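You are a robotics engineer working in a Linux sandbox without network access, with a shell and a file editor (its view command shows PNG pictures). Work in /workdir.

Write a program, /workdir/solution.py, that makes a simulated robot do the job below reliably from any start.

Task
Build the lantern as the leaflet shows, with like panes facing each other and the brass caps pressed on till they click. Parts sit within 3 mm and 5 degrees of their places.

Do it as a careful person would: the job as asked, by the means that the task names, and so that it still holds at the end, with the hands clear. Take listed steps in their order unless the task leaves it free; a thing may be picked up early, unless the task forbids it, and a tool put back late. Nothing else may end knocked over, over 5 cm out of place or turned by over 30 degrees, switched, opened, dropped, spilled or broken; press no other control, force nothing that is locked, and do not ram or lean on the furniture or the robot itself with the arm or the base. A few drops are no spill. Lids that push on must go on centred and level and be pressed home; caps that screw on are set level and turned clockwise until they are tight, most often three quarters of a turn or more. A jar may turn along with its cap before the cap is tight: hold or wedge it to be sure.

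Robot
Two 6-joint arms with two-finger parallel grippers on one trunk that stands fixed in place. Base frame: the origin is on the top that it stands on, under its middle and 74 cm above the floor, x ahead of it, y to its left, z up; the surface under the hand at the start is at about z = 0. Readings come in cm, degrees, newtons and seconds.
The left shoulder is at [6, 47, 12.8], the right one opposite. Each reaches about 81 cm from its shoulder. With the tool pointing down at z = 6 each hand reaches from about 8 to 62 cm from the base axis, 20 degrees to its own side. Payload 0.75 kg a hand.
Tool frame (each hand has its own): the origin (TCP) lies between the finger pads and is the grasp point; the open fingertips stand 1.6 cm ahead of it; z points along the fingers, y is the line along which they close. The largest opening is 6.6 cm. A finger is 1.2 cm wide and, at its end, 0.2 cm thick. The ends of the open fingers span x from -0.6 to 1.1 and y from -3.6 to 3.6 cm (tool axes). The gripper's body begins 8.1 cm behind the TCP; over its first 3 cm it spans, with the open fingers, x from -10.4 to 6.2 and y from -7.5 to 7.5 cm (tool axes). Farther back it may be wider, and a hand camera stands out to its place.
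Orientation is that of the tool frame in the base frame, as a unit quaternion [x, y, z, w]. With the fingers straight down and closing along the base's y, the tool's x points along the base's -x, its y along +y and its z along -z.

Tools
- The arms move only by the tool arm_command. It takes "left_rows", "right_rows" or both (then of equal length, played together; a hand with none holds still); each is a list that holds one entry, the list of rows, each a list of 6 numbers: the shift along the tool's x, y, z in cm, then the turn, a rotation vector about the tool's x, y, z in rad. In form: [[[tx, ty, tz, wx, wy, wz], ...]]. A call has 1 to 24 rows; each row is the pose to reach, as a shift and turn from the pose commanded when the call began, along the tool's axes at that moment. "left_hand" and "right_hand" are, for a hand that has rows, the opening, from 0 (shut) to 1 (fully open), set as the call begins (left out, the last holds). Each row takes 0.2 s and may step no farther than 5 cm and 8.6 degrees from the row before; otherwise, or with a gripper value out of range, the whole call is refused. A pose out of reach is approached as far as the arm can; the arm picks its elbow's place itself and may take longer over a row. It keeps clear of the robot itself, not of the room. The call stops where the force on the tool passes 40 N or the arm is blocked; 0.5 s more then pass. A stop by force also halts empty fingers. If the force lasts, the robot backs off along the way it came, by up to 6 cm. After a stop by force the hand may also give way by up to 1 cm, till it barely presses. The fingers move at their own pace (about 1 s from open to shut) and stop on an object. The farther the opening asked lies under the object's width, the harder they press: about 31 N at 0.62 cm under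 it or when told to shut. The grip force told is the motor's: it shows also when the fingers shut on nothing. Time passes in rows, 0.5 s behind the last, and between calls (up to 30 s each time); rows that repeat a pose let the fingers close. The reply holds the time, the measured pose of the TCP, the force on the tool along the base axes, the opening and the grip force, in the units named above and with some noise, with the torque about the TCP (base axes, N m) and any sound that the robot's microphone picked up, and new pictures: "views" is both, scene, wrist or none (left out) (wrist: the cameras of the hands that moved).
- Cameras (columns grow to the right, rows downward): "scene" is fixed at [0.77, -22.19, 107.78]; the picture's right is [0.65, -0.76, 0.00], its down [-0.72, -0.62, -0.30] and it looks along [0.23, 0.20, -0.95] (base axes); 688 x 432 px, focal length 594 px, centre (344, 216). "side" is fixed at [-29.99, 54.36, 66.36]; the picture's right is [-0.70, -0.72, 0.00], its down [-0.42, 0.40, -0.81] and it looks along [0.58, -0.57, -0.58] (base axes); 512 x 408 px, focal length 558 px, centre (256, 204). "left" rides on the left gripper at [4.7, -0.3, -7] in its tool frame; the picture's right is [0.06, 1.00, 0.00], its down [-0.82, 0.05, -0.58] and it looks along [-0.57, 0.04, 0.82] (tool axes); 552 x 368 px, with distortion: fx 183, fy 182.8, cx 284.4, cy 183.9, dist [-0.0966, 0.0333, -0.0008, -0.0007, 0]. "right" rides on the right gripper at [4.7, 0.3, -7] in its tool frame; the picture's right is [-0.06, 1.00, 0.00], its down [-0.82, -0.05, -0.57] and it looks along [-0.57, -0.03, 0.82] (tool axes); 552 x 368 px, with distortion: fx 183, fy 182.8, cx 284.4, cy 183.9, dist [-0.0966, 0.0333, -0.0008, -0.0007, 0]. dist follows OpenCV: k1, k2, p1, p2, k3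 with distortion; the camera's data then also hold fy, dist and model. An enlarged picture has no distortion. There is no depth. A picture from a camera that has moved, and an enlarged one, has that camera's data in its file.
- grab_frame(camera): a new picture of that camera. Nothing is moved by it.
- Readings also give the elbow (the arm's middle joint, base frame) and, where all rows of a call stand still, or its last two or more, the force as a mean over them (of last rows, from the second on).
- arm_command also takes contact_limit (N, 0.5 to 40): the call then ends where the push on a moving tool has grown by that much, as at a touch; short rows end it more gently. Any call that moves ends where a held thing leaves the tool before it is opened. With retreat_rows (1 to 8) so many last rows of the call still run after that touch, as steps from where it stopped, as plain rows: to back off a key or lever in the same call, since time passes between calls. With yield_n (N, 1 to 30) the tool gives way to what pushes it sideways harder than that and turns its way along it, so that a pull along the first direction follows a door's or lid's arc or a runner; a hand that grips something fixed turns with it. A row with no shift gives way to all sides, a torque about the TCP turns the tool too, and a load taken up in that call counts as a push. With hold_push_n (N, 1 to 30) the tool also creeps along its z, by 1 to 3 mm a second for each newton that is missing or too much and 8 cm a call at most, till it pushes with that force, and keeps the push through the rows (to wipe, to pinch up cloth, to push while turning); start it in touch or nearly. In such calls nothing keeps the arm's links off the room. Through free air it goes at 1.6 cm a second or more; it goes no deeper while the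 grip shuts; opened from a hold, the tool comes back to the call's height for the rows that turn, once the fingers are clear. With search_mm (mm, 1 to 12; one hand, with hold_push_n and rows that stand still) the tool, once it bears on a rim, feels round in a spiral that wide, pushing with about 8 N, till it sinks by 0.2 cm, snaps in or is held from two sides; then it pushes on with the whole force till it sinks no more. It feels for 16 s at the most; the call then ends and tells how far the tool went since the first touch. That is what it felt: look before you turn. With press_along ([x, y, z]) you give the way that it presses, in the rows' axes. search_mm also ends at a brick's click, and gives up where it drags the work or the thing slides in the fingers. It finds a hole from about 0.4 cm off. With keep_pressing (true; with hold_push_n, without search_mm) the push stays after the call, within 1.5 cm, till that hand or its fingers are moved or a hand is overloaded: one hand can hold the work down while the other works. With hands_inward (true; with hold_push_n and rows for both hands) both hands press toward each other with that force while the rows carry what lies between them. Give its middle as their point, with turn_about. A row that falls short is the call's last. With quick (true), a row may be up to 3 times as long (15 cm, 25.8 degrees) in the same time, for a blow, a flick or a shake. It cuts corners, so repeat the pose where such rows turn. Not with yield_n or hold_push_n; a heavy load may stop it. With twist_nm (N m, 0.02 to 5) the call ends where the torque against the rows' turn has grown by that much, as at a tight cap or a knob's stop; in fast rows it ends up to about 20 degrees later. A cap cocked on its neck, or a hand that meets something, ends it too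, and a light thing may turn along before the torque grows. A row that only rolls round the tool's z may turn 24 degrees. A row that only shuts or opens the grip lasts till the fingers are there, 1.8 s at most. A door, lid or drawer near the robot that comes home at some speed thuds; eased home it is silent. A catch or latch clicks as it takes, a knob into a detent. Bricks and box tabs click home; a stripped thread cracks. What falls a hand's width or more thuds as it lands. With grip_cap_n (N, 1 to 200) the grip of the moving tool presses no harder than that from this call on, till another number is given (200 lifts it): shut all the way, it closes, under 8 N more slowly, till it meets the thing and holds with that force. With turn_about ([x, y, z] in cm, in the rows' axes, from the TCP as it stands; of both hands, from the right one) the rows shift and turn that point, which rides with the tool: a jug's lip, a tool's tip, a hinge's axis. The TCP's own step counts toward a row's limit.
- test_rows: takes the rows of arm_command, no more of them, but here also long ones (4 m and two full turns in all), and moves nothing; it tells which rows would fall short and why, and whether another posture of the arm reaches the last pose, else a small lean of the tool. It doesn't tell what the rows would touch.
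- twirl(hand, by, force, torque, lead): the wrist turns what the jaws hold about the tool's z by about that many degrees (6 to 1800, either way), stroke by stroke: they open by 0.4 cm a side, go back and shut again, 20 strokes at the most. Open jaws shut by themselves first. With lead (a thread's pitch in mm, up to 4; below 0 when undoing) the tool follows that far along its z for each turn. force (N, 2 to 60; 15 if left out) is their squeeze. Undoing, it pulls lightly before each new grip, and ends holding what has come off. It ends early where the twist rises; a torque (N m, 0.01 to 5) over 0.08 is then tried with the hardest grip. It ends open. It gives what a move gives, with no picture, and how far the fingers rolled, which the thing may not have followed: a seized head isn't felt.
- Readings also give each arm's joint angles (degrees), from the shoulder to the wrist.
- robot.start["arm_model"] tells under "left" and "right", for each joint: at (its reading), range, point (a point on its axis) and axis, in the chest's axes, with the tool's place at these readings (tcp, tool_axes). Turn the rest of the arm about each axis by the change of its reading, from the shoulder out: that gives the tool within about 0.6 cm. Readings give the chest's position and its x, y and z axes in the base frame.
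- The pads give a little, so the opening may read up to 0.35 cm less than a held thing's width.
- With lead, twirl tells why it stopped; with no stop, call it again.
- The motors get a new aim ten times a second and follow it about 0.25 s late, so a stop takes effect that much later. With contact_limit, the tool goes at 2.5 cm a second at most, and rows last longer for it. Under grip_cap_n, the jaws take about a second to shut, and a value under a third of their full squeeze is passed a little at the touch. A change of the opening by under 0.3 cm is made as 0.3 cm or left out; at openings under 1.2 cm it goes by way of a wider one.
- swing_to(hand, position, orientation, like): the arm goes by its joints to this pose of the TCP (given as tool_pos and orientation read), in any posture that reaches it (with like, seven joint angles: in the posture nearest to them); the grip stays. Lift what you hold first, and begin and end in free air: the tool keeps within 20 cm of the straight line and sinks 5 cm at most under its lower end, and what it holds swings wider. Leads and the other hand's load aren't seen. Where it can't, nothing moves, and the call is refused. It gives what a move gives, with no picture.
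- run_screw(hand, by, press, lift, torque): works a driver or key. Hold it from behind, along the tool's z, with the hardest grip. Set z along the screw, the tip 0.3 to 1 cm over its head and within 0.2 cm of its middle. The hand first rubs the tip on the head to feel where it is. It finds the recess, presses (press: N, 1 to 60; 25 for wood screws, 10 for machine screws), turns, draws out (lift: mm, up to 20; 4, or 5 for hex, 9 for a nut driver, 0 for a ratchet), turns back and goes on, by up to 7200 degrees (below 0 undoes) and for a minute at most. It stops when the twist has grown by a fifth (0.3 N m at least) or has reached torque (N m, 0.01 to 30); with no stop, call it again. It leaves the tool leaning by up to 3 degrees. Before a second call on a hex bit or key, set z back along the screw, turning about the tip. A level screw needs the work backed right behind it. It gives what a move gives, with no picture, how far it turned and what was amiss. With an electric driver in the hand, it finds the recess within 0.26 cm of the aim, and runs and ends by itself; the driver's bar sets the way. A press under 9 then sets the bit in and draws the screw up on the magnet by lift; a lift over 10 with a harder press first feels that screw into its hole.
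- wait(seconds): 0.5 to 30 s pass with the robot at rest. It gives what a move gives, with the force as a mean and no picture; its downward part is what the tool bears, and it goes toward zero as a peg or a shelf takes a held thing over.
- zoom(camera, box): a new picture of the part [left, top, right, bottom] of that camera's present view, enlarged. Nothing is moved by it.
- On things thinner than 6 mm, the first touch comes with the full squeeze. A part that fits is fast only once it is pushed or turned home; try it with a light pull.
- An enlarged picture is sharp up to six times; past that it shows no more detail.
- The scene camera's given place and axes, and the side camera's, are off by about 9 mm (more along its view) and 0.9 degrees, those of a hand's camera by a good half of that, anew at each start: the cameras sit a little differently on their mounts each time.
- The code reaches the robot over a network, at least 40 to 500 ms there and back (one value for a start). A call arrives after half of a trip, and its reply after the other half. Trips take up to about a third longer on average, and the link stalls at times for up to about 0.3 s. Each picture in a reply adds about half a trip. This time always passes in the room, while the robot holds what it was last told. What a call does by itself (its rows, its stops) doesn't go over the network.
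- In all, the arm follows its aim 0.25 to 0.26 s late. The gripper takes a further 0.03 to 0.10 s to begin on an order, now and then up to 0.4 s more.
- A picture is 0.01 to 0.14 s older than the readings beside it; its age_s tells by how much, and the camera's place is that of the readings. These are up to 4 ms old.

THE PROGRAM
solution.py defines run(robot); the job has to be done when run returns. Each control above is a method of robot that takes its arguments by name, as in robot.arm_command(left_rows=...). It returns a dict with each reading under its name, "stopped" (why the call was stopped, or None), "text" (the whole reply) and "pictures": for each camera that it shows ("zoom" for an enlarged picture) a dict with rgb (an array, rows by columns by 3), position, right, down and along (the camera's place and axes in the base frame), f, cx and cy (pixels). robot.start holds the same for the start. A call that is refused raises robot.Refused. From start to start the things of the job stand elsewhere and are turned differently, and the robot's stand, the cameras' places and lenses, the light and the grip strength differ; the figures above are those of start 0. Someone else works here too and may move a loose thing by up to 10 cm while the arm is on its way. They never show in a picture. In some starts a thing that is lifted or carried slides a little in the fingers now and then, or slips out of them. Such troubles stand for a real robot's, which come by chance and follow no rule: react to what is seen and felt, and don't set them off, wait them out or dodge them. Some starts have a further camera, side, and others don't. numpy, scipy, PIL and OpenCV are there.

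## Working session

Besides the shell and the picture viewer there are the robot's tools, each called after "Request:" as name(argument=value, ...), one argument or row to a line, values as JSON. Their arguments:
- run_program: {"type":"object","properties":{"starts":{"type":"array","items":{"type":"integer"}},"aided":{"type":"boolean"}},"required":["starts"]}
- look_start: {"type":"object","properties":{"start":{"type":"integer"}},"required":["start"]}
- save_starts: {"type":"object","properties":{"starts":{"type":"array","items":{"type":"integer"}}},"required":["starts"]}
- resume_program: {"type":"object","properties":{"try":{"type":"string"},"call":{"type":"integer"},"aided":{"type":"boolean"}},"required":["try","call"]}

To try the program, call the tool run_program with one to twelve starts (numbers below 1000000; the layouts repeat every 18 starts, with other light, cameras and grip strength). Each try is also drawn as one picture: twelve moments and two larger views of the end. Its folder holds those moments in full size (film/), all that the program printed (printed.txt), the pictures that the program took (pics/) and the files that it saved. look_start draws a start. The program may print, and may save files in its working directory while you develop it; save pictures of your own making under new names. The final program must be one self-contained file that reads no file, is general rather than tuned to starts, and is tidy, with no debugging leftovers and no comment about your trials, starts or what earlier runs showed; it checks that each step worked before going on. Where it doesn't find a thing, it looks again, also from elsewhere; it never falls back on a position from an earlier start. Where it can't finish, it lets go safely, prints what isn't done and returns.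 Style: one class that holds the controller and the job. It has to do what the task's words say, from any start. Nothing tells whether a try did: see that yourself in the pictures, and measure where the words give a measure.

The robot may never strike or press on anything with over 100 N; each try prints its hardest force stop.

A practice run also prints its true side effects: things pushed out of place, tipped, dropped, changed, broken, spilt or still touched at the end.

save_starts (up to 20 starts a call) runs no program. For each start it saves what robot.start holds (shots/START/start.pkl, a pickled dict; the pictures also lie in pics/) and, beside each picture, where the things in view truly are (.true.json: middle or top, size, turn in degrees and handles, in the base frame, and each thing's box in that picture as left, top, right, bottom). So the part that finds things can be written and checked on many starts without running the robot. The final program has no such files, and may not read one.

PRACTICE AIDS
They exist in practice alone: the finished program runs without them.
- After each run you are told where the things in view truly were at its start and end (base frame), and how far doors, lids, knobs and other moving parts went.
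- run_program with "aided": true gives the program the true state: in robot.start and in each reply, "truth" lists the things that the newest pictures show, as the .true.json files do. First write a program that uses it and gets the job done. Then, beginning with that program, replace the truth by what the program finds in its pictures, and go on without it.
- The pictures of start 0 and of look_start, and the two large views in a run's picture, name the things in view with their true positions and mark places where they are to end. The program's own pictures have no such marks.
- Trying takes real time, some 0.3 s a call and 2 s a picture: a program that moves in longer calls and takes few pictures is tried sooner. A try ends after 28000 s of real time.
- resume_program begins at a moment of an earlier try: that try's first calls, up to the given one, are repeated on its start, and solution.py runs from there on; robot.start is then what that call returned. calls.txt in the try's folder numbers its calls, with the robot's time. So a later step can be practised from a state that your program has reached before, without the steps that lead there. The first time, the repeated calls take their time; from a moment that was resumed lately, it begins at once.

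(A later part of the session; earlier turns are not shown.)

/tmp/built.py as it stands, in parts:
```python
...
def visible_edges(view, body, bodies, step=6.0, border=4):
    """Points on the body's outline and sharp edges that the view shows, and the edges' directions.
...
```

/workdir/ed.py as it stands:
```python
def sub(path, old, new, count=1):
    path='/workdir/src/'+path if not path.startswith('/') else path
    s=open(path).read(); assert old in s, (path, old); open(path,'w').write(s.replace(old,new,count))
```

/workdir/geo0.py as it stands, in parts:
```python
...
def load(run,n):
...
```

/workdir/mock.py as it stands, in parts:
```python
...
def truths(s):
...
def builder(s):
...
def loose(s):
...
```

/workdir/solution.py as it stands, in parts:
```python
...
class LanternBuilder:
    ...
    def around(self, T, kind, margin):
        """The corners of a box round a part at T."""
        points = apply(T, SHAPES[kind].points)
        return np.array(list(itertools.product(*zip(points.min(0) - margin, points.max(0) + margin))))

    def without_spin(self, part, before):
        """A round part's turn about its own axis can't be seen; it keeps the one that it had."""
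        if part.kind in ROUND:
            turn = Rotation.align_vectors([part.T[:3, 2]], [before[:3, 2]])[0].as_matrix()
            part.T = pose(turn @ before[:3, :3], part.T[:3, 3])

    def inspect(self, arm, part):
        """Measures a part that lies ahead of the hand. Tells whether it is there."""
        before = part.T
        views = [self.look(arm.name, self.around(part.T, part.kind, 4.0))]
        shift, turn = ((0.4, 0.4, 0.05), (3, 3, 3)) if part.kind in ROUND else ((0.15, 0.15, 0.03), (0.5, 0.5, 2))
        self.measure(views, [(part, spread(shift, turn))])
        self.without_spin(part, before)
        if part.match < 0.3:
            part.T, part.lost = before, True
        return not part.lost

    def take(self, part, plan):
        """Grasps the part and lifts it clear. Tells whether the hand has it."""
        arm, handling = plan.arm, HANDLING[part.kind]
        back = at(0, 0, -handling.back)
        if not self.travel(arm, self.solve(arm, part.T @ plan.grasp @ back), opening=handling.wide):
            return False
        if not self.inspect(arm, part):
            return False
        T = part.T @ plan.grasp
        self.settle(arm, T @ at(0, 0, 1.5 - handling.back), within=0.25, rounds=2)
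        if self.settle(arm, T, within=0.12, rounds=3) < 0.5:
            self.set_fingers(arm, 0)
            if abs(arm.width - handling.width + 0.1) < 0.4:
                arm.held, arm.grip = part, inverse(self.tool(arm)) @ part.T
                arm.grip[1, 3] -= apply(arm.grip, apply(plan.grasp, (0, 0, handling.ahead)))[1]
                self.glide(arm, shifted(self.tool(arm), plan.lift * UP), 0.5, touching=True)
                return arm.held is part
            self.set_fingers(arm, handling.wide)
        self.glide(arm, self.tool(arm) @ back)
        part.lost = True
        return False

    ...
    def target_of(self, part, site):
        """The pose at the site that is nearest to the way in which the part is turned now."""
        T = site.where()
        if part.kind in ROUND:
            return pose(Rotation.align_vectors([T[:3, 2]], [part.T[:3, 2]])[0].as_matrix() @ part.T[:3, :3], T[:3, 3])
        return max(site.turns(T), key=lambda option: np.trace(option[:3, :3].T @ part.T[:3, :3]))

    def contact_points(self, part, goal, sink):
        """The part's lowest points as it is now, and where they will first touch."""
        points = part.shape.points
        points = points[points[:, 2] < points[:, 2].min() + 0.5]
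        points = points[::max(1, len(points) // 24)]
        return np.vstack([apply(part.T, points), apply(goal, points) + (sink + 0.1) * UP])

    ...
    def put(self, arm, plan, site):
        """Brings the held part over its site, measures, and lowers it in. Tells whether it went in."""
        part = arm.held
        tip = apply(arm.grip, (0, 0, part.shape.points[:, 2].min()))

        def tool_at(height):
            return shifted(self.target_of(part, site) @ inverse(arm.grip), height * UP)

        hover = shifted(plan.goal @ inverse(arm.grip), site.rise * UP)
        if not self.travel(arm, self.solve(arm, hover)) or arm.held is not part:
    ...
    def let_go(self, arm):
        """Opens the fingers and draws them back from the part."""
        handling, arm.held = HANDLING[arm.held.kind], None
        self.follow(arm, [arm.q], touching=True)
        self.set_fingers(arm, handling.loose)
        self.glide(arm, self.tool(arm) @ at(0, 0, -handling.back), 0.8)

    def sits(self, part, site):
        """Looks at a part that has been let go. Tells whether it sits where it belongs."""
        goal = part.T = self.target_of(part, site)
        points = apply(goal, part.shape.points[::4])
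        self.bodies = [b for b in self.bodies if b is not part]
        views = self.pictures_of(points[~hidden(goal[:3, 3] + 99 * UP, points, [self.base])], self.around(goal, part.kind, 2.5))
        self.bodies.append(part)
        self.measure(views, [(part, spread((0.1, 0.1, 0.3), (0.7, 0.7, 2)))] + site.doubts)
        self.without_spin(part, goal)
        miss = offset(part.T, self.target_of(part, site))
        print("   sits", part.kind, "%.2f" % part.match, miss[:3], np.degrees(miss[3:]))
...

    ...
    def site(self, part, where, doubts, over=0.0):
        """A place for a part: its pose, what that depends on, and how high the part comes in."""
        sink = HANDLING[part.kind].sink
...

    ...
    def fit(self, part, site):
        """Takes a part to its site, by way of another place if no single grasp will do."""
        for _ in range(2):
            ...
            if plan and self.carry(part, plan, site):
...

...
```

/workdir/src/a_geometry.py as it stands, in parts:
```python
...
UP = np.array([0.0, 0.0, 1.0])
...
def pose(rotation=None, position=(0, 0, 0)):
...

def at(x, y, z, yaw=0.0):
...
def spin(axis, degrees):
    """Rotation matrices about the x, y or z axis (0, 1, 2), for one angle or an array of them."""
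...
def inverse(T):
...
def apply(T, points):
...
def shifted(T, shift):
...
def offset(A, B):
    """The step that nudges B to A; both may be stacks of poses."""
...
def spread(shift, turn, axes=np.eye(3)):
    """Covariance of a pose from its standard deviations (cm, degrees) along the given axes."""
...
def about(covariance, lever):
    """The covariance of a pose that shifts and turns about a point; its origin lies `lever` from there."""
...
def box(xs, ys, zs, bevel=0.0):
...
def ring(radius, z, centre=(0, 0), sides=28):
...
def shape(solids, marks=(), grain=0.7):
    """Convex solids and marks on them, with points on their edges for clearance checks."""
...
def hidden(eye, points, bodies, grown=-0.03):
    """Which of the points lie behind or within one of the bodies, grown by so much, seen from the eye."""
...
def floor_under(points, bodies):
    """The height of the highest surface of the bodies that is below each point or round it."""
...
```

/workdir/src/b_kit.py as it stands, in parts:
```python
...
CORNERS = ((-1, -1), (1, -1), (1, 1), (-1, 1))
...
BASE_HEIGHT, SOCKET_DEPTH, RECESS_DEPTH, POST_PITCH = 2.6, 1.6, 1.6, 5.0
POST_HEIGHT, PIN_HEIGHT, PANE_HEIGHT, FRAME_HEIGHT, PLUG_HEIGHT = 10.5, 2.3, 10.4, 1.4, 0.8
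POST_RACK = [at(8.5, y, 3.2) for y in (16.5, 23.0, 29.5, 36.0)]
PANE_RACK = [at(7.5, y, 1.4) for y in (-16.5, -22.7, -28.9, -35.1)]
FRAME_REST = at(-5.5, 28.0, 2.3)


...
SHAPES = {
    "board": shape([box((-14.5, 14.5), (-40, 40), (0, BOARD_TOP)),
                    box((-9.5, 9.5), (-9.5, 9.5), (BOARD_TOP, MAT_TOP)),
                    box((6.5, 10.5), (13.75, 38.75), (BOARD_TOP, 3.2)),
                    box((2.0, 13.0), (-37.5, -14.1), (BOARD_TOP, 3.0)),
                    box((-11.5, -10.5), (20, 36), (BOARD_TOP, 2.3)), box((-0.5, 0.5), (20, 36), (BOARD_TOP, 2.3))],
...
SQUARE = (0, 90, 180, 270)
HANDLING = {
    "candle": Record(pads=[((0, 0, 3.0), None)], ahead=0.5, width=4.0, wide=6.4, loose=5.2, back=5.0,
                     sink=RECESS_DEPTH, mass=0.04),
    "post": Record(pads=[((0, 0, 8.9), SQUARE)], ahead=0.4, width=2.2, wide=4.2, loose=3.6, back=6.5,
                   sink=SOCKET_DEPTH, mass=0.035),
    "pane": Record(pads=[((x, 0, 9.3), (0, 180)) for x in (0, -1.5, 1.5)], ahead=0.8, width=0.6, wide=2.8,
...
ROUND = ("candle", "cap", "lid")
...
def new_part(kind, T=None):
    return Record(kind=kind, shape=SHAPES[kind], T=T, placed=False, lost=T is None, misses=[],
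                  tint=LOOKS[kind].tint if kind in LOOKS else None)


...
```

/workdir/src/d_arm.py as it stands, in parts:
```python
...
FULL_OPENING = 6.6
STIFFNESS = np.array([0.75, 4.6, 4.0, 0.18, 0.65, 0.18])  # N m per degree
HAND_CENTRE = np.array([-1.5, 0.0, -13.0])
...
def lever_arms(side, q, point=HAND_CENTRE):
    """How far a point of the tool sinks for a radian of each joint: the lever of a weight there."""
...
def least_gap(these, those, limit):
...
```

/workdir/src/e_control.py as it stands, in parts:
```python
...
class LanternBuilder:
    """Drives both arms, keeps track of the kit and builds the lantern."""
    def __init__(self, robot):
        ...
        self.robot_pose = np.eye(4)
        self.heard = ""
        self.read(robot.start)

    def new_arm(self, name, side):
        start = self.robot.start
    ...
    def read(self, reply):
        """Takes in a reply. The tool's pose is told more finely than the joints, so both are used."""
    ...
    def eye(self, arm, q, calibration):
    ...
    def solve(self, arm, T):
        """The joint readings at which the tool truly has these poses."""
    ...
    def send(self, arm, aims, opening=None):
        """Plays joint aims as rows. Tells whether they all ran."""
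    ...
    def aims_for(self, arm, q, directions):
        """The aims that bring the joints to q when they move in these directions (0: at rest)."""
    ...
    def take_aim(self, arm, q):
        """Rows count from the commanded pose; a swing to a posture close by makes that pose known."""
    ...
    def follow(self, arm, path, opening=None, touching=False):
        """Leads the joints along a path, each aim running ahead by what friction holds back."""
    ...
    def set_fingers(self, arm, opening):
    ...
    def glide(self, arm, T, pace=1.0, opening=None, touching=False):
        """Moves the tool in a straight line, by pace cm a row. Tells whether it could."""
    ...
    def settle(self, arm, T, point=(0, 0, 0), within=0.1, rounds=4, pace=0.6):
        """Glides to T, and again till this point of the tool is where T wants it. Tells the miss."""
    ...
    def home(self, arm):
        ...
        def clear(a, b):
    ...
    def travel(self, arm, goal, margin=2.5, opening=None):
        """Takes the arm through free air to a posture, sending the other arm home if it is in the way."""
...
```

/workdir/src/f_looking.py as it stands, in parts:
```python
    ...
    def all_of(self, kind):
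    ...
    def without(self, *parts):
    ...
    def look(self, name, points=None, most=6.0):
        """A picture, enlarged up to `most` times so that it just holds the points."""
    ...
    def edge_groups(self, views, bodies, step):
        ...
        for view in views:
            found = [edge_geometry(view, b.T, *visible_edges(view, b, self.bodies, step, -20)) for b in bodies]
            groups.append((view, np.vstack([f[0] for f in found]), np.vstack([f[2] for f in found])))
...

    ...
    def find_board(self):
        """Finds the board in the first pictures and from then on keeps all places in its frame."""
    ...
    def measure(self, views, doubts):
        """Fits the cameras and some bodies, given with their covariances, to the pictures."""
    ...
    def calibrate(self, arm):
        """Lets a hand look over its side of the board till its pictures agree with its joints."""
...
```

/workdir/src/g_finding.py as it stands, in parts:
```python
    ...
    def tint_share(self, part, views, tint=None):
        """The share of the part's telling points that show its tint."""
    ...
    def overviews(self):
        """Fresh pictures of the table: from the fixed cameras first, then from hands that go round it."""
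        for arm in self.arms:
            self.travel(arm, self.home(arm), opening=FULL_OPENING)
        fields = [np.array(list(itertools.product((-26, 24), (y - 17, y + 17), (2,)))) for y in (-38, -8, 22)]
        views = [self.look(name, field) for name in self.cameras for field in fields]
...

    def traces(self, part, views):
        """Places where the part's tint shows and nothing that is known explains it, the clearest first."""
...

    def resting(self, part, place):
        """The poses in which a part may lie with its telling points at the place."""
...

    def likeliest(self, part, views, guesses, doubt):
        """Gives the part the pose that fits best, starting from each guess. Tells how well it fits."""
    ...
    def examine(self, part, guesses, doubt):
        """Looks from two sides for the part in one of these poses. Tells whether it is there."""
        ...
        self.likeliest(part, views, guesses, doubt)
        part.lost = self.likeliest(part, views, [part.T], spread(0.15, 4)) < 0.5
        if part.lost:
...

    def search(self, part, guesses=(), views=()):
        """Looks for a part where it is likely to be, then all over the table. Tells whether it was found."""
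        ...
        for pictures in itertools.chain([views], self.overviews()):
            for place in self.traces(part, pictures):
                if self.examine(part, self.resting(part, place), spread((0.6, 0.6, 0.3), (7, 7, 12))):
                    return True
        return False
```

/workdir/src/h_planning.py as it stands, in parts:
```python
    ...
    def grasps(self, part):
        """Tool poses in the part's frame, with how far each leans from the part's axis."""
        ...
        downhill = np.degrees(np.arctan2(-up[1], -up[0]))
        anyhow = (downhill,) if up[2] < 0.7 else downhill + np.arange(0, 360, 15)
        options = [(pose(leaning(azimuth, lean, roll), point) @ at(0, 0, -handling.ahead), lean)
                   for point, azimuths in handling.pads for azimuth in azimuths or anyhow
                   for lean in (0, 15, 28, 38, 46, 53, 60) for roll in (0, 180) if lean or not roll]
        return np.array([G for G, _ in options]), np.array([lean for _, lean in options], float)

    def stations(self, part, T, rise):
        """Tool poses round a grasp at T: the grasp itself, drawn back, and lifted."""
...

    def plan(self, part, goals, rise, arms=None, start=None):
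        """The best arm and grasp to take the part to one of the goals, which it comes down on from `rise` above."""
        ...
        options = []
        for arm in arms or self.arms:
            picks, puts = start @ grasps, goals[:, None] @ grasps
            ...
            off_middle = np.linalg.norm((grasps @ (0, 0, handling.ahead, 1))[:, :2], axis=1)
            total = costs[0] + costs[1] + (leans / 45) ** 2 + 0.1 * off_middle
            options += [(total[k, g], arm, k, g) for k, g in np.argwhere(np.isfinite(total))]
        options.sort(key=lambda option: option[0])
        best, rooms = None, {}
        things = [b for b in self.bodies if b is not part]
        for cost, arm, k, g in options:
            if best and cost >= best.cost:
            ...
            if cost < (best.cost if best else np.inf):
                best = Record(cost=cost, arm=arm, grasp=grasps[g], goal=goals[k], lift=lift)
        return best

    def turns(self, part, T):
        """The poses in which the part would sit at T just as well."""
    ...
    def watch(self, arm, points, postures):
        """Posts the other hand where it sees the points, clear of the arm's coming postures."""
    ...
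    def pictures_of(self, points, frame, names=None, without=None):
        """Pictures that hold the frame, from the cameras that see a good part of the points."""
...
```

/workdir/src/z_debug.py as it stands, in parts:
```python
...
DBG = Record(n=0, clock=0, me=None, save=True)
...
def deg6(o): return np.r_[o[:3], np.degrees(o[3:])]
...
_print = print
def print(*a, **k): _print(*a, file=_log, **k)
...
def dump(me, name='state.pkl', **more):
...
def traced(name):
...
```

View /workdir/v/a.png

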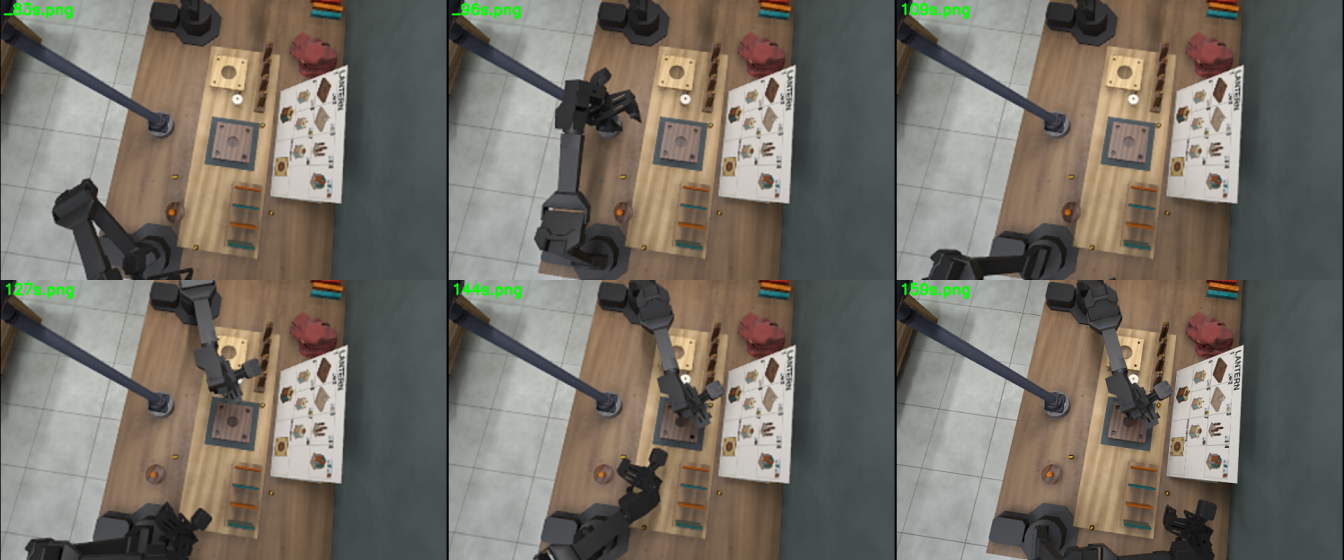

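```bash
cd /workdir; python3 - <<'EOF'
from ed import sub
g='g_finding.py'
sub(g,'itertools.product((-26, 24), (y - 17, y + 17), (2,))','itertools.product((-30, 25), (y - 17, y + 17), (2,))')
sub(g,'spread(0.15, 4)) < 0.5','spread(0.15, 4)) < (0.65 if part.tint else 0.45)')
sub(g,'''    def resting(self, part, place):''','''    def outlines(self, part, views):
        """For a part without a tint of its own: the place near its last one where its edges fit best."""
        last = part.T
        guesses = [T for step in itertools.product((-8, -4, 0, 4, 8), repeat=2)
                   for T in self.resting(part, last[:2, 3] + step)[:1]]
        self.likeliest(part, views, guesses, spread((2, 2, 0.4), (2, 2, 25)))
        found, part.T = part.T, last
        return [found]

    def resting(self, part, place):''')
sub(g,'''            for place in self.traces(part, pictures):
                if self.examine(part, self.resting(part, place), spread((0.6, 0.6, 0.3), (7, 7, 12))):
                    return True
''','''            if part.tint:
                trials = (self.resting(part, place) for place in self.traces(part, pictures))
            else:
                trials = [self.outlines(part, pictures)] if pictures else []
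            if any(self.examine(part, poses, spread((0.6, 0.6, 0.3), (7, 7, 12))) for poses in trials):
                return True
''')
sub('f_looking.py','visible_edges(view, b, self.bodies, step, -20)) for b in bodies]','visible_edges(view, b, self.without(b) + [b], step, -20)) for b in bodies]')
sub('b_kit.py','misses=[],','misses=[], haunts=[],')
h='h_planning.py'
sub(h,'''        anyhow = (downhill,) if up[2] < 0.7 else downhill + np.arange(0, 360, 15)
''','''        anyhow = (downhill,) if up[2] < 0.7 else downhill + np.arange(0, 360, 15)
        leans = (0, 15, 28, 38, 46, 53, 60) + ((68, 78, 90) if up[2] < 0.7 else ())
''')
sub(h,'for lean in (0, 15, 28, 38, 46, 53, 60) for roll in (0, 180) if lean or not roll]','for lean in leans for roll in (0, 180) if lean or not roll]')
sub(h,'''            total = costs[0] + costs[1] + (leans / 45) ** 2 + 0.1 * off_middle
''','''            total = costs[0] + costs[1] + np.minimum(leans / 45, 1.4) ** 2 + 0.1 * off_middle
            for tried, grasp in part.misses:
                total += 0.8 * (tried is arm) * (np.linalg.norm(offset(grasps, grasp)[:, 3:], axis=1) < 0.5)
''')
sub(h,'''        things = [b for b in self.bodies if b is not part]
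''','''        things = self.without(part)
''')
EOF
cat > src/i_handling.py <<'EOF'

    # ------------------------------------------------------------ taking and putting

    def around(self, T, kind, margin):
        """The corners of a box round a part at T."""
        points = apply(T, SHAPES[kind].points)
        return np.array(list(itertools.product(*zip(points.min(0) - margin, points.max(0) + margin))))

    def without_spin(self, part, before):
        """A round part's turn about its own axis can't be seen; it keeps the one that it had."""
        if part.kind in ROUND:
            turn = Rotation.align_vectors([part.T[:3, 2]], [before[:3, 2]])[0].as_matrix()
            part.T = pose(turn @ before[:3, :3], part.T[:3, 3])

    def inspect(self, arm, part):
        """Measures a part that lies ahead of the hand. Tells whether it is there."""
        before = part.T
        views = [self.look(arm.name, self.around(part.T, part.kind, 3.0))]
        shift, turn = ((0.3, 0.3, 0.05), 2) if part.kind in ROUND else ((0.15, 0.15, 0.03), (0.5, 0.5, 2))
        self.measure(views, [(part, spread(shift, turn))])
        self.without_spin(part, before)
        print("   inspect %s %.2f %.2f" % (part.kind, part.match, self.tint_share(part, views)))
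        if part.match + 0.3 * self.tint_share(part, views) < 0.45:
            part.T, part.lost = before, True
        return not part.lost

    def take(self, part, plan):
        """Grasps the part and lifts it clear. Tells whether the hand has it."""
        arm, handling = plan.arm, HANDLING[part.kind]
        back = at(0, 0, -handling.back)
        if not self.travel(arm, self.solve(arm, part.T @ plan.grasp @ back), opening=handling.wide):
            return False
        if not self.inspect(arm, part):
            return False
        T = part.T @ plan.grasp
        self.settle(arm, T @ at(0, 0, 1.5 - handling.back), within=0.25, rounds=2)
        if self.settle(arm, T, within=0.12, rounds=3) < 0.5:
            self.set_fingers(arm, 0)
            print("   shut", arm.width)
            if abs(arm.width - handling.width + 0.1) < 0.4:
                arm.held, arm.grip = part, inverse(self.tool(arm)) @ part.T
                arm.grip[1, 3] -= apply(arm.grip, apply(plan.grasp, (0, 0, handling.ahead)))[1]
                self.glide(arm, shifted(self.tool(arm), plan.lift * UP), 0.5, touching=True)
                if arm.held is part:
                    return True
            self.set_fingers(arm, handling.wide)
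        self.glide(arm, self.tool(arm) @ back)
        part.lost = True
        return False

    def target_of(self, part, site):
        """The pose at the site that is nearest to the way in which the part is turned now."""
        T = site.where()
        if part.kind in ROUND:
            return pose(Rotation.align_vectors([T[:3, 2]], [part.T[:3, 2]])[0].as_matrix() @ part.T[:3, :3], T[:3, 3])
        return max(self.turns(part, T), key=lambda option: np.trace(option[:3, :3].T @ part.T[:3, :3]))

    def contact_points(self, part, goal, sink):
        """The part's lowest points as it is now, and where they will first touch."""
        points = part.shape.points
        points = points[points[:, 2] < points[:, 2].min() + 0.5]
        points = points[::max(1, len(points) // 24)]
        return np.vstack([apply(part.T, points), apply(goal, points) + (sink + 0.1) * UP])

    def sight(self, arm, site, slack):
        """Measures the held part, which may have slid, together with what it goes into."""
        part = arm.held
        points = self.contact_points(part, self.target_of(part, site), site.sink)
        frame = np.vstack([points + d for d in np.vstack([np.eye(3), -np.eye(3)]) * 2.5] + [self.tool(arm)[:3, 3]])
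        views = self.pictures_of(np.vstack([points, apply(part.T, part.shape.points[::8])]), frame, without=part)
        tool = self.tool(arm)
        best = Record(match=0.25, T=tool @ arm.grip)
        for slack in (slack, 0.6, 1.5) if views else ():
            part.T = before = tool @ arm.grip
            doubt = about(spread((slack, 0.1, slack), (1.0, 10 * slack, 1.0), tool[:3, :3]), (before - tool)[:3, 3])
            self.measure(views, [(part, doubt)] + site.doubts)
            self.without_spin(part, before)
            if part.match > best.match + 0.05:
                best = Record(match=part.match, T=part.T)
            if part.match > 0.5:
                break
        part.T, arm.grip = best.T, inverse(tool) @ best.T

    def height_over(self, part, site):
        return part.T[2, 3] - site.where()[2, 3]

    def put(self, arm, goal, site):
        """Brings the held part over its site, measures, and lowers it in. Tells whether it went in."""
        part = arm.held

        def tool_at(height):
            return shifted(self.target_of(part, site) @ inverse(arm.grip), height * UP)

        hover = self.solve(arm, shifted(goal @ inverse(arm.grip), site.rise * UP))
        if not any(arm.held is part and self.travel(arm, hover) for _ in range(2)) or arm.held is not part:
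            return False
        self.watch(arm, self.contact_points(part, goal, site.sink),
                   [self.solve(arm, T) for T in self.stations(part, tool_at(0), site.rise)])
        if arm.held is part:
            self.sight(arm, site, 0.3)
        for attempt in range(6):
            tip = apply(arm.grip, (0, 0, part.shape.points[:, 2].min()))
            if arm.held is part and attempt == 0:
                self.settle(arm, tool_at(site.rise - 0.4), tip, 0.15, 2)
            if arm.held is part:
                self.settle(arm, tool_at(site.sink + 0.7), tip, 0.12, 2)
            if arm.held is part:
                self.sight(arm, site, 0.1 if attempt == 0 else 0.2)
                self.settle(arm, tool_at(site.sink + 0.35), tip, 0.07, 4)
            if arm.held is part and self.lower(arm, site, tool_at):
                return True
            if arm.held is part:
                self.glide(arm, shifted(self.tool(arm), (site.sink + 0.9 - self.height_over(part, site)) * UP), touching=True)
        return False

    def lower(self, arm, site, tool_at):
        """Lowers the held part from just above its site, as long as it meets nothing. Tells whether it is down."""
        part, depth = arm.held, min(site.sink + 0.15, 1.0)
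        self.glide(arm, tool_at(site.sink - depth), 0.25, touching=True)
        print("   entered", offset(part.T, self.target_of(part, site))[:3] - site.sink * UP, arm.force)
        if self.height_over(part, site) > site.sink - 0.5 * depth:
            return False
        for height in np.arange(-0.2, site.sink - depth, 3.3)[::-1]:
            if arm.held is part and self.height_over(part, site) < height + 4.3:
                self.glide(arm, tool_at(height), 0.7, touching=True)
        if arm.held is part:
            self.sight(arm, site, 0.2)
        print("   down", offset(part.T, self.target_of(part, site))[:3], arm.force)
        return arm.held is part and self.height_over(part, site) < min(site.sink - 0.6 * depth, 1.0)

    def let_go(self, arm):
        """Opens the fingers and draws them back from the part."""
        handling, arm.held = HANDLING[arm.held.kind], None
        self.follow(arm, [arm.q], touching=True)
        self.set_fingers(arm, handling.loose)
        self.glide(arm, self.tool(arm) @ at(0, 0, -handling.back), 0.8)

    def sits(self, part, site):
        """Looks at a part that has been let go. Tells whether it sits where it belongs."""
        goal = part.T = self.target_of(part, site)
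        points = apply(goal, part.shape.points[::4])
        points = points[~hidden(goal[:3, 3] + 99 * UP, points, [self.base])]
        views = self.pictures_of(points, self.around(goal, part.kind, 2.5), without=part)
        self.measure(views, [(part, spread((0.1, 0.1, 0.3), (0.7, 0.7, 2)))] + site.doubts)
        self.without_spin(part, goal)
        print("   sits", part.kind, "%.2f" % part.match, deg6(offset(part.T, self.target_of(part, site))))
        part.lost = part.match < 0.4
        return not part.lost and self.is_at(part, site)

    def is_at(self, part, site):
        miss = offset(part.T, self.target_of(part, site))
        return np.linalg.norm(miss[:3]) < 0.28 and np.degrees(np.linalg.norm(miss[3:])) < 5

    def carry(self, part, plan, site):
        """One try at taking a part to a site. If it won't go in, it is put back."""
        arm = plan.arm
        part.misses.append((arm, plan.grasp))
        part.haunts = [part.T]
        if not self.take(part, plan):
            return False
        origin = part.haunts[0] = shifted(part.T, (part.haunts[0] - part.T)[2, 3] * UP) if False else part.haunts[0]
        seated = self.put(arm, plan.goal, site)
        if arm.held is part and not seated:
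            self.put(arm, origin, self.site(part, lambda: origin, sink=RACK_DEPTH))
        elif np.linalg.norm((part.T - plan.goal)[:2, 3]) < 2:
            part.haunts.insert(0, self.target_of(part, site))
        if arm.held is part:
            self.let_go(arm)
        if seated and self.sits(part, site):
            part.misses = []
            return True
        part.lost = True
        return False

    def press(self, cap, site):
        """Presses on a cap's dome with the fingertips, harder each time, till it is heard to snap."""
        dome = Record(kind="dome", T=cap.T, misses=cap.misses)
        plan = self.plan(dome, [cap.T], 0)
        if plan is None:
            return
        arm, handling = plan.arm, HANDLING["dome"]
        cap.misses.append((arm, plan.grasp))
        if not self.travel(arm, self.solve(arm, cap.T @ plan.grasp @ at(0, 0, -handling.back)), 2.0, handling.wide):
            return
        over, tip = self.target_of(cap, site) @ plan.grasp, (0, 0, handling.ahead)
        self.settle(arm, over, tip, 0.08)
        self.glide(arm, shifted(over, -0.7 * UP), 0.2, touching=True)
        levers = lever_arms(arm.side, arm.q, tip) / 100
        rest = self.aims_for(arm, arm.q, np.sign(levers))
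        for force in (6, 12, 18, 24):
            print("   press", force, apply(self.tool(arm), tip) - apply(over, tip), arm.force)
            sunk = (apply(over, tip) - apply(self.tool(arm), tip))[2] > 1.2
            if self.snapped() or sunk or not self.send(arm, [rest + force * levers / STIFFNESS] * 3):
                break
        self.glide(arm, shifted(self.tool(arm), 1.0 * UP), 0.5, touching=True)
        self.glide(arm, self.tool(arm) @ at(0, 0, -handling.back), touching=True)

    def snapped(self):
        return "snap" in self.heard or "click" in self.heard
EOF
cat > src/j_job.py <<'EOF'

    # ------------------------------------------------------------ getting a part to its site

    def site(self, part, where, doubts=(), sink=None, over=0.0):
        """A place for a part: its pose, what that depends on, and how high the part comes in."""
        sink = HANDLING[part.kind].sink if sink is None else sink
        return Record(where=where, doubts=list(doubts), sink=sink, rise=sink + over + 1.2)

    def plan_to(self, part, site, start=None):
        return self.plan(part, self.turns(part, site.where()), site.rise, start)

    def stopovers(self, part):
        """Free places where the part can be put down to be taken afresh, the handiest first."""
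        if part.kind == "post":
            poses = [T @ at(0, 0, 0, yaw) for T in POST_RACK for yaw in SQUARE]
        elif part.kind in ROUND:
            places = sorted(itertools.product(range(-22, 6, 2), range(-36, 37, 2)),
                            key=lambda p: np.hypot(p[0] + 6, abs(p[1]) - 20) + 0.1 * abs(p[1] - part.T[1, 3]))
            poses = [at(x, y, floor_under(np.array([[x, y, 2.0]]), self.bodies)[0]) for x, y in places]
        else:
            poses = PANE_RACK if part.kind == "pane" else [FRAME_REST]
        others, found = [b for b in self.without(part) if b.kind not in ("table", "board")], []
        for T in poses:
            body = Record(shape=part.shape, T=T)
            if part.kind in ROUND:
                floor = floor_under(apply(T, ring(part.shape.radius + 1.5, 3, sides=12)), self.bodies)
                if np.ptp(floor) > 0.05 or any(np.linalg.norm((T - F)[:3, 3]) < 7 for F in found + [part.T]):
                    continue
            if least_gap([body], others, 3.0) >= 3.0:
                found.append(T)
            if len(found) == (6 if part.kind in ROUND else 16):
                break
        return found

    def rearrange(self, part, site, limit=np.inf):
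        """Puts a part down from where it is easier to take to its site. Tells whether it tried."""
        stops = [self.site(part, T.copy, sink=RACK_DEPTH) for T in self.stopovers(part)]
        options = []
        for stop in stops:
            second = self.plan_to(part, site, stop.where())
            first = second and second.cost < limit and self.plan_to(part, stop)
            if first:
                options.append((first.cost + second.cost, first, stop))
        if not options and part.kind in ("cap", "candle") and part.T[2, 2] < 0.7:
            for stop, heading in itertools.product(stops[:3], (0, 45, -45)):
                lying = stop.where() @ at(0, 0, HANDLING[part.kind].width / 2, heading) @ pose(spin(1, -90))
                stop = self.site(part, lying.copy, sink=RACK_DEPTH)
                first = self.plan_to(part, stop)
                if first:
                    options.append((first.cost + abs(heading) / 90, first, stop))
        if options:
            _, plan, stop = min(options, key=lambda option: option[0])
            print("REARRANGE", part.kind, part.T[:3, 3], stop.where()[:3, 3], stop.where()[:3, 2], plan.arm.name, round(plan.cost, 2), plan.grasp[:3, 2].round(2))
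            self.carry(part, plan, stop)
        return bool(options)

    def fit(self, part, site):
        """Takes a part to its site, by way of another place if no single grasp will do."""
        for _ in range(8):
            if part.lost and not self.search(part, part.haunts):
                return False
            if self.is_at(part, site):
                break
            plan = self.plan_to(part, site)
            print("FIT", part.kind, part.T[:3, 3], plan and (plan.arm.name, round(plan.cost, 2), plan.grasp[:3, 2].round(2), plan.grasp[:3, 0].round(2)))
            if (plan is None or plan.cost > 4) and self.rearrange(part, site, plan.cost - 1.5 if plan else np.inf):
                continue
            if plan is None:
                part.lost, part.haunts = True, [part.T]
            elif self.carry(part, plan, site) or (part.kind == "cap" and self.snapped()):
                break
        else:
            return False
        part.placed, part.lost = True, False
        return True

    # ------------------------------------------------------------ the sites in the lantern

    def base_doubt(self):
        return [(self.base, spread((0.08, 0.08, 0.01), (0.03, 0.03, 0.5)))]

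    def post_doubts(self, corners):
        return [(self.posts[corner], spread((0.04, 0.04, 0.02), (0.3, 0.3, 1.5))) for corner in corners]

    def frame_doubt(self):
        return [(self.frame, spread((0.06, 0.06, 0.03), (0.2, 0.2, 0.5)))]

    def socket_site(self, post, corner):
        """A post's place, with its grooves facing its neighbours."""
        T = at(*POST_PITCH * np.array(corner), BASE_HEIGHT, 90 + 90 * CORNERS.index(corner))
        return self.site(post, lambda: self.base.T @ T, self.base_doubt())

    def groove_site(self, pane, corners):
        posts = [self.posts[corner] for corner in corners]

        def where():
            ends = [apply(a.T, (0, 0, POST_HEIGHT)) + 0.8 * max(a.T[:3, 0], -a.T[:3, 1], key=(b.T - a.T)[:3, 3].dot)
                    for a, b in (posts, posts[::-1])]
            x, y, _ = ends[1] - ends[0]
            return at(*np.mean(ends, 0)[:2], self.base.T[2, 3] + BASE_HEIGHT, np.degrees(np.arctan2(y, x)))

        return self.site(pane, where, self.base_doubt() + self.post_doubts(corners), over=PIN_HEIGHT - 0.5)

    def pin_site(self, cap, corner):
        return self.site(cap, lambda: at(*apply(self.posts[corner].T, (0, 0, POST_HEIGHT + FRAME_HEIGHT))),
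                         self.base_doubt() + self.frame_doubt() + self.post_doubts([corner]))

    # ------------------------------------------------------------ the leaflet's steps

    def get_ready(self):
        """Finds the kit, calibrates both arms on it and finds the loose parts."""
        self.find_board()
        for arm in self.arms:
            self.take_aim(arm, arm.q + (0, -4, 0, 0, 0, 0))
        for arm in self.arms:
            self.travel(arm, self.home(arm), 5.0, FULL_OPENING)
        views = []
        for arm in self.arms:
            views += self.calibrate(arm)
            if len(arm.sightings) < 5:
                return False
            if arm is self.arms[0]:
                self.robot_pose[:] = self.robot_pose @ at(*arm.calibration[8:10], 0)
                arm.calibration[8:10] = 0
        views = [view for view in views if view.match > 0.5] + next(self.overviews())
        panes = sorted(self.all_of("pane"), key=lambda pane: self.tint_share(pane, views, "teal")
                       - self.tint_share(pane, views, "orange"))
        for pane, tint in zip(panes, ("orange", "orange", "teal", "teal")):
            pane.tint = tint
        for part in (self.lid, self.candle, *self.caps):
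            self.search(part, views=views)
        return True

    def make_room(self):
        """Moves caps and lid away that could hardly be taken once the lantern stands."""
        for part in (self.lid, *self.caps):
            if part.lost or np.linalg.norm((part.T - self.base.T)[:2, 3]) > 19:
                continue
            top = self.base.T @ at(0, 0, BASE_HEIGHT + POST_HEIGHT + FRAME_HEIGHT)
            site, now = self.site(part, top.copy), self.bodies
            self.bodies = [b for b in now if b.kind not in ("post", "pane", "frame")] + [Record(shape=LANTERN, T=self.base.T)]
            plan = self.plan_to(part, site)
            self.bodies = now
            print("ROOM", part.kind, part.T[:3, 3], plan and round(plan.cost, 2))
            if plan is None or plan.cost > 2.5:
                self.rearrange(part, site)

    def put_candle(self):
        recess = at(0, 0, BASE_HEIGHT - RECESS_DEPTH)
        return self.fit(self.candle, self.site(self.candle, lambda: self.base.T @ recess, self.base_doubt()))

    def stand_posts(self):
        for corner in ((1, -1), (-1, -1), (1, 1), (-1, 1)):
            self.make_room()
            posts = [post for post in self.all_of("post") if not post.placed]
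            plans = [self.plan_to(post, self.socket_site(post, corner)) for post in posts]
            post = self.posts[corner] = posts[np.argmin([plan.cost if plan else 99 - p.T[1, 3] for p, plan in zip(posts, plans)])]
            if not self.fit(post, self.socket_site(post, corner)):
                return False
        return True

    def slide_in_panes(self):
        """Goes round the lantern, taking the two colours in turn."""
        last = None
        for corners in (((-1, 1), (1, 1)), ((1, -1), (1, 1)), ((-1, -1), (1, -1)), ((-1, -1), (-1, 1))):
            pane = max((p for p in self.all_of("pane") if not p.placed and p.tint != last), key=lambda p: p.T[1, 3])
            if not self.fit(pane, self.groove_site(pane, corners)):
                return False
            last = pane.tint
        return True

    def lay_frame(self):
        def where():
            middle = np.mean([apply(post.T, (0, 0, POST_HEIGHT + 1.5)) for post in self.posts.values()], 0)
            return pose(self.base.T[:3, :3], (*middle[:2], self.base.T[2, 3] + BASE_HEIGHT + POST_HEIGHT))

        return self.fit(self.frame, self.site(self.frame, where, self.base_doubt() + self.post_doubts(CORNERS)))

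    def press_on_cap(self, cap, corner):
        site, self.heard = self.pin_site(cap, corner), ""
        for _ in range(4):
            if not self.snapped() and self.fit(cap, site) and not self.snapped():
                self.press(cap, site)
                cap.placed = self.snapped() or self.sits(cap, site)
            if self.snapped():
                cap.T, cap.lost = self.target_of(cap, site), False
                return True
            if cap.lost and cap.T is None:
                break
        return False

    def press_on_caps(self):
        costs = {}
        for (k, cap), corner in itertools.product(enumerate(self.caps), CORNERS):
            plan = not cap.lost and self.plan_to(cap, self.pin_site(cap, corner))
            costs[k, corner] = min(plan.cost, 6) if plan else 6
        corners = min(itertools.permutations(CORNERS), key=lambda order: sum(costs[pair] for pair in enumerate(order)))
        return all([self.press_on_cap(self.caps[k], corner) for k, corner in sorted(enumerate(corners), key=costs.get)])

    def put_lid(self):
        hole = at(0, 0, FRAME_HEIGHT - PLUG_HEIGHT)
        return self.fit(self.lid, self.site(self.lid, lambda: self.frame.T @ hole,
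                                            self.base_doubt() + self.frame_doubt(), over=1.5))

    def build(self):
        steps = [("find the kit", self.get_ready), ("set the candle in the base", self.put_candle),
                 ("stand the posts", self.stand_posts), ("slide in the panes", self.slide_in_panes),
                 ("lay the top frame on", self.lay_frame), ("press the caps on", self.press_on_caps),
                 ("put the lid on", self.put_lid)]
        while steps and steps[0][1]():
            steps.pop(0)
        for arm in self.arms:
            self.travel(arm, self.home(arm))
        print("Not done: " + ", ".join(name for name, _ in steps) + "." if steps else "The lantern is built.")
EOF
cat > src/y_run.py <<'EOF'


def run(robot):
    LanternBuilder(robot).build()
EOF
python3 - <<'EOF'
from ed import sub
sub('i_handling.py','origin = part.haunts[0] = shifted(part.T, (part.haunts[0] - part.T)[2, 3] * UP) if False else part.haunts[0]','origin = part.haunts[0]')
sub('h_planning.py','def plan(self, part, goals, rise, arms=None, start=None):','def plan(self, part, goals, rise, start=None):')
sub('h_planning.py','for arm in arms or self.arms:','for arm in self.arms:')
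sub('h_planning.py','''                best = Record(cost=cost, arm=arm, grasp=grasps[g], goal=goals[k], lift=lift)
''','''                best = Record(cost=cost, arm=arm, grasp=grasps[g], goal=goals[k], lift=lift)
        if best and np.linalg.norm((best.goal - start)[:2, 3]) < 2:
            best.lift = max(lift, best.goal[2, 3] + rise - start[2, 3])
''')
sub('b_kit.py','FRAME_REST = at(-5.5, 28.0, 2.3)','FRAME_REST = at(-5.5, 28.0, 2.3)\nRACK_DEPTH = 1.6')
sub('b_kit.py','TABLE = ','LANTERN = shape([box((-7, 7), (-7, 7), (0, BASE_HEIGHT + POST_HEIGHT + FRAME_HEIGHT))])\nTABLE = ')
sub('e_control.py','''        self.heard = ""
''','''        self.heard = ""
        self.candle, self.lid, *self.caps = map(new_part, ["candle", "lid"] + ["cap"] * 4)
        self.posts = {}
''')
sub('d_arm.py','STIFFNESS = np.array([0.75, 4.6, 4.0, 0.18, 0.65, 0.18])','STIFFNESS = np.array([0.75, 3.6, 3.6, 1.0, 1.0, 1.0])')
EOF
cat >> src/z_debug.py <<'EOF'

class Counting:
    def __init__(self, robot, n=0): self.real, self.start, self.Refused = robot, robot.start, robot.Refused; DBG.calls = n
    def __getattr__(self, name):
        f = getattr(self.real, name)
        def g(**k):
            DBG.calls += 1; return f(**k)
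        return g
def snapshot(me):
    os.makedirs('st', exist_ok=True)
    pickle.dump({k: v for k, v in vars(me).items() if k != 'robot'}, open('st/%04d.pkl' % DBG.calls, 'wb')); print('STATE', DBG.calls, 't=%.0f' % DBG.clock)
def restore(robot, run, n):
    me = LanternBuilder.__new__(LanternBuilder); vars(me).update(pickle.load(open('/workdir/runs/%s/st/%04d.pkl' % (run, n), 'rb')))
    me.robot = Counting(robot, n); return me
_fit = LanternBuilder.fit
def fit(self, part, site):
    if DBG.save: snapshot(self)
    return _fit(self, part, site)
LanternBuilder.fit = fit
for _n in ('press', 'search', 'fit'): traced(_n)
def guarded(robot, job, me=None):
    me = me or LanternBuilder(Counting(robot)); t0 = time.process_time()
    th = robot.start.get('truth')
    if th:
        b = [t for t in th if t['name'] == 'lantern base']
        DBG.origin = np.array(b[0]['centre'] if b else inverse(me.robot_pose)[:3, 3].round(1)) * [1, 1, 0]
    try: job(me)
    except Exception: traceback.print_exc(file=_log); _print('EXC')
    finally:
        snapshot(me); L = open('log.txt').read()
        _print([l for l in L.split('\n') if l.startswith(('Not done', 'The lantern'))], 'snaps', L.count('heard: snap'), 'cpu %.0f' % (time.process_time() - t0))
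EOF
cat > x5.py <<'EOF'
def run(robot): guarded(robot, lambda me: me.build())
EOF
cat > t7.py <<'EOF'
exec(open('mock.py').read())
# planning only
def setup(s):
    me=builder(s); me.find_board(); b=[t for t in truths(s) if t['name']=='lantern base'][0]['centre']
    me.robot_pose[:]=inverse(at(b[0],b[1],0))
    for a in me.arms: a.q=me.home(a)
    caps=iter(me.caps)
    for t in loose(s):
        p=next(caps) if t.kind=='cap' else getattr(me,t.kind)
        if t.tilt>60: R=spin(2,t.yaw)@spin(0,t.tilt*(-1 if (s,t.kind) in((3,'cap'),) else 1))
        elif t.tilt>0: R=spin(1,-t.tilt) if t.c[0]<-9 else spin(0,t.tilt*(1 if t.c[1]<0 else -1))
        else: R=spin(2,t.yaw)
        p.T=pose(R,t.c)@at(0,0,-p.shape.centre[2]); p.lost=False; me.bodies.append(p)
    for p,c in zip(me.all_of('pane'),'abab'): p.tint=c
    def carry(part,plan,site):
        part.T=plan.goal; me.heard='snap'*(part.kind=='cap' and plan.goal[2,3]>10); return True
    me.carry=carry; me.search=lambda *a,**k:False
    return me
if __name__=='__main__':
  for s in map(int,sys.argv[1:]):
    me=setup(s); print('==',s); t0=time.time()
    print([f() for f in(me.put_candle,me.stand_posts,me.slide_in_panes,me.lay_frame,me.press_on_caps,me.put_lid)],round(time.time()-t0))
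EOF
(python3 t7.py 0 1 2 3 4 5 6 7 8 > v/p0.txt 2>&1 & python3 t7.py 9 10 11 12 13 14 15 16 17 > v/p1.txt 2>&1; wait); cat v/p0.txt v/p1.txt | sed 's/np.float64//g; s/array//g' | awk '/^FIT/{ if ($0 ~ /None/ || $0 ~ /\(([2-9]|[0-9][0-9])\.[0-9]*\)/) print; next} /^ROOM/{next} {print}' | cut -c1-130
```

```text
== 0
REARRANGE cap [12.4  0.2  1.4] [-18. -18.   0.] [0. 0. 1.] right 0.9 [ 0.  0. -1.]
Traceback (most recent call last):
  File "/workdir/t7.py", line 22, in <module>
    print([f() for f in(me.put_candle,me.stand_posts,me.slide_in_panes,me.lay_frame,me.press_on_caps,me.put_lid)],round(time.time(
           ~^^
  File "built", line 1733, in stand_posts
  File "built", line 1725, in make_room
  File "built", line 1633, in rearrange
  File "/workdir/t7.py", line 16, in carry
    part.T=plan.goal; me.heard='snap'*(part.kind=='cap' and plan.goal[2,3]>10); return True
                               ~~~~~~^^~~~~~~~~~~~~~~~~~~~~~~~~~~~~~~~~~~~~~~~
TypeError: can't multiply sequence by non-int of type 'numpy.bool'
== 9
Traceback (most recent call last):
  File "/workdir/t7.py", line 22, in <module>
    print([f() for f in(me.put_candle,me.stand_posts,me.slide_in_panes,me.lay_frame,me.press_on_caps,me.put_lid)],round(time.time(
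           ~^^
  File "built", line 1777, in press_on_caps
  File "built", line 1761, in press_on_cap
  File "built", line 1649, in fit
  File "/workdir/t7.py", line 16, in carry
    part.T=plan.goal; me.heard='snap'*(part.kind=='cap' and plan.goal[2,3]>10); return True
                               ~~~~~~^^~~~~~~~~~~~~~~~~~~~~~~~~~~~~~~~~~~~~~~~
TypeError: can't multiply sequence by non-int of type 'numpy.bool'
```

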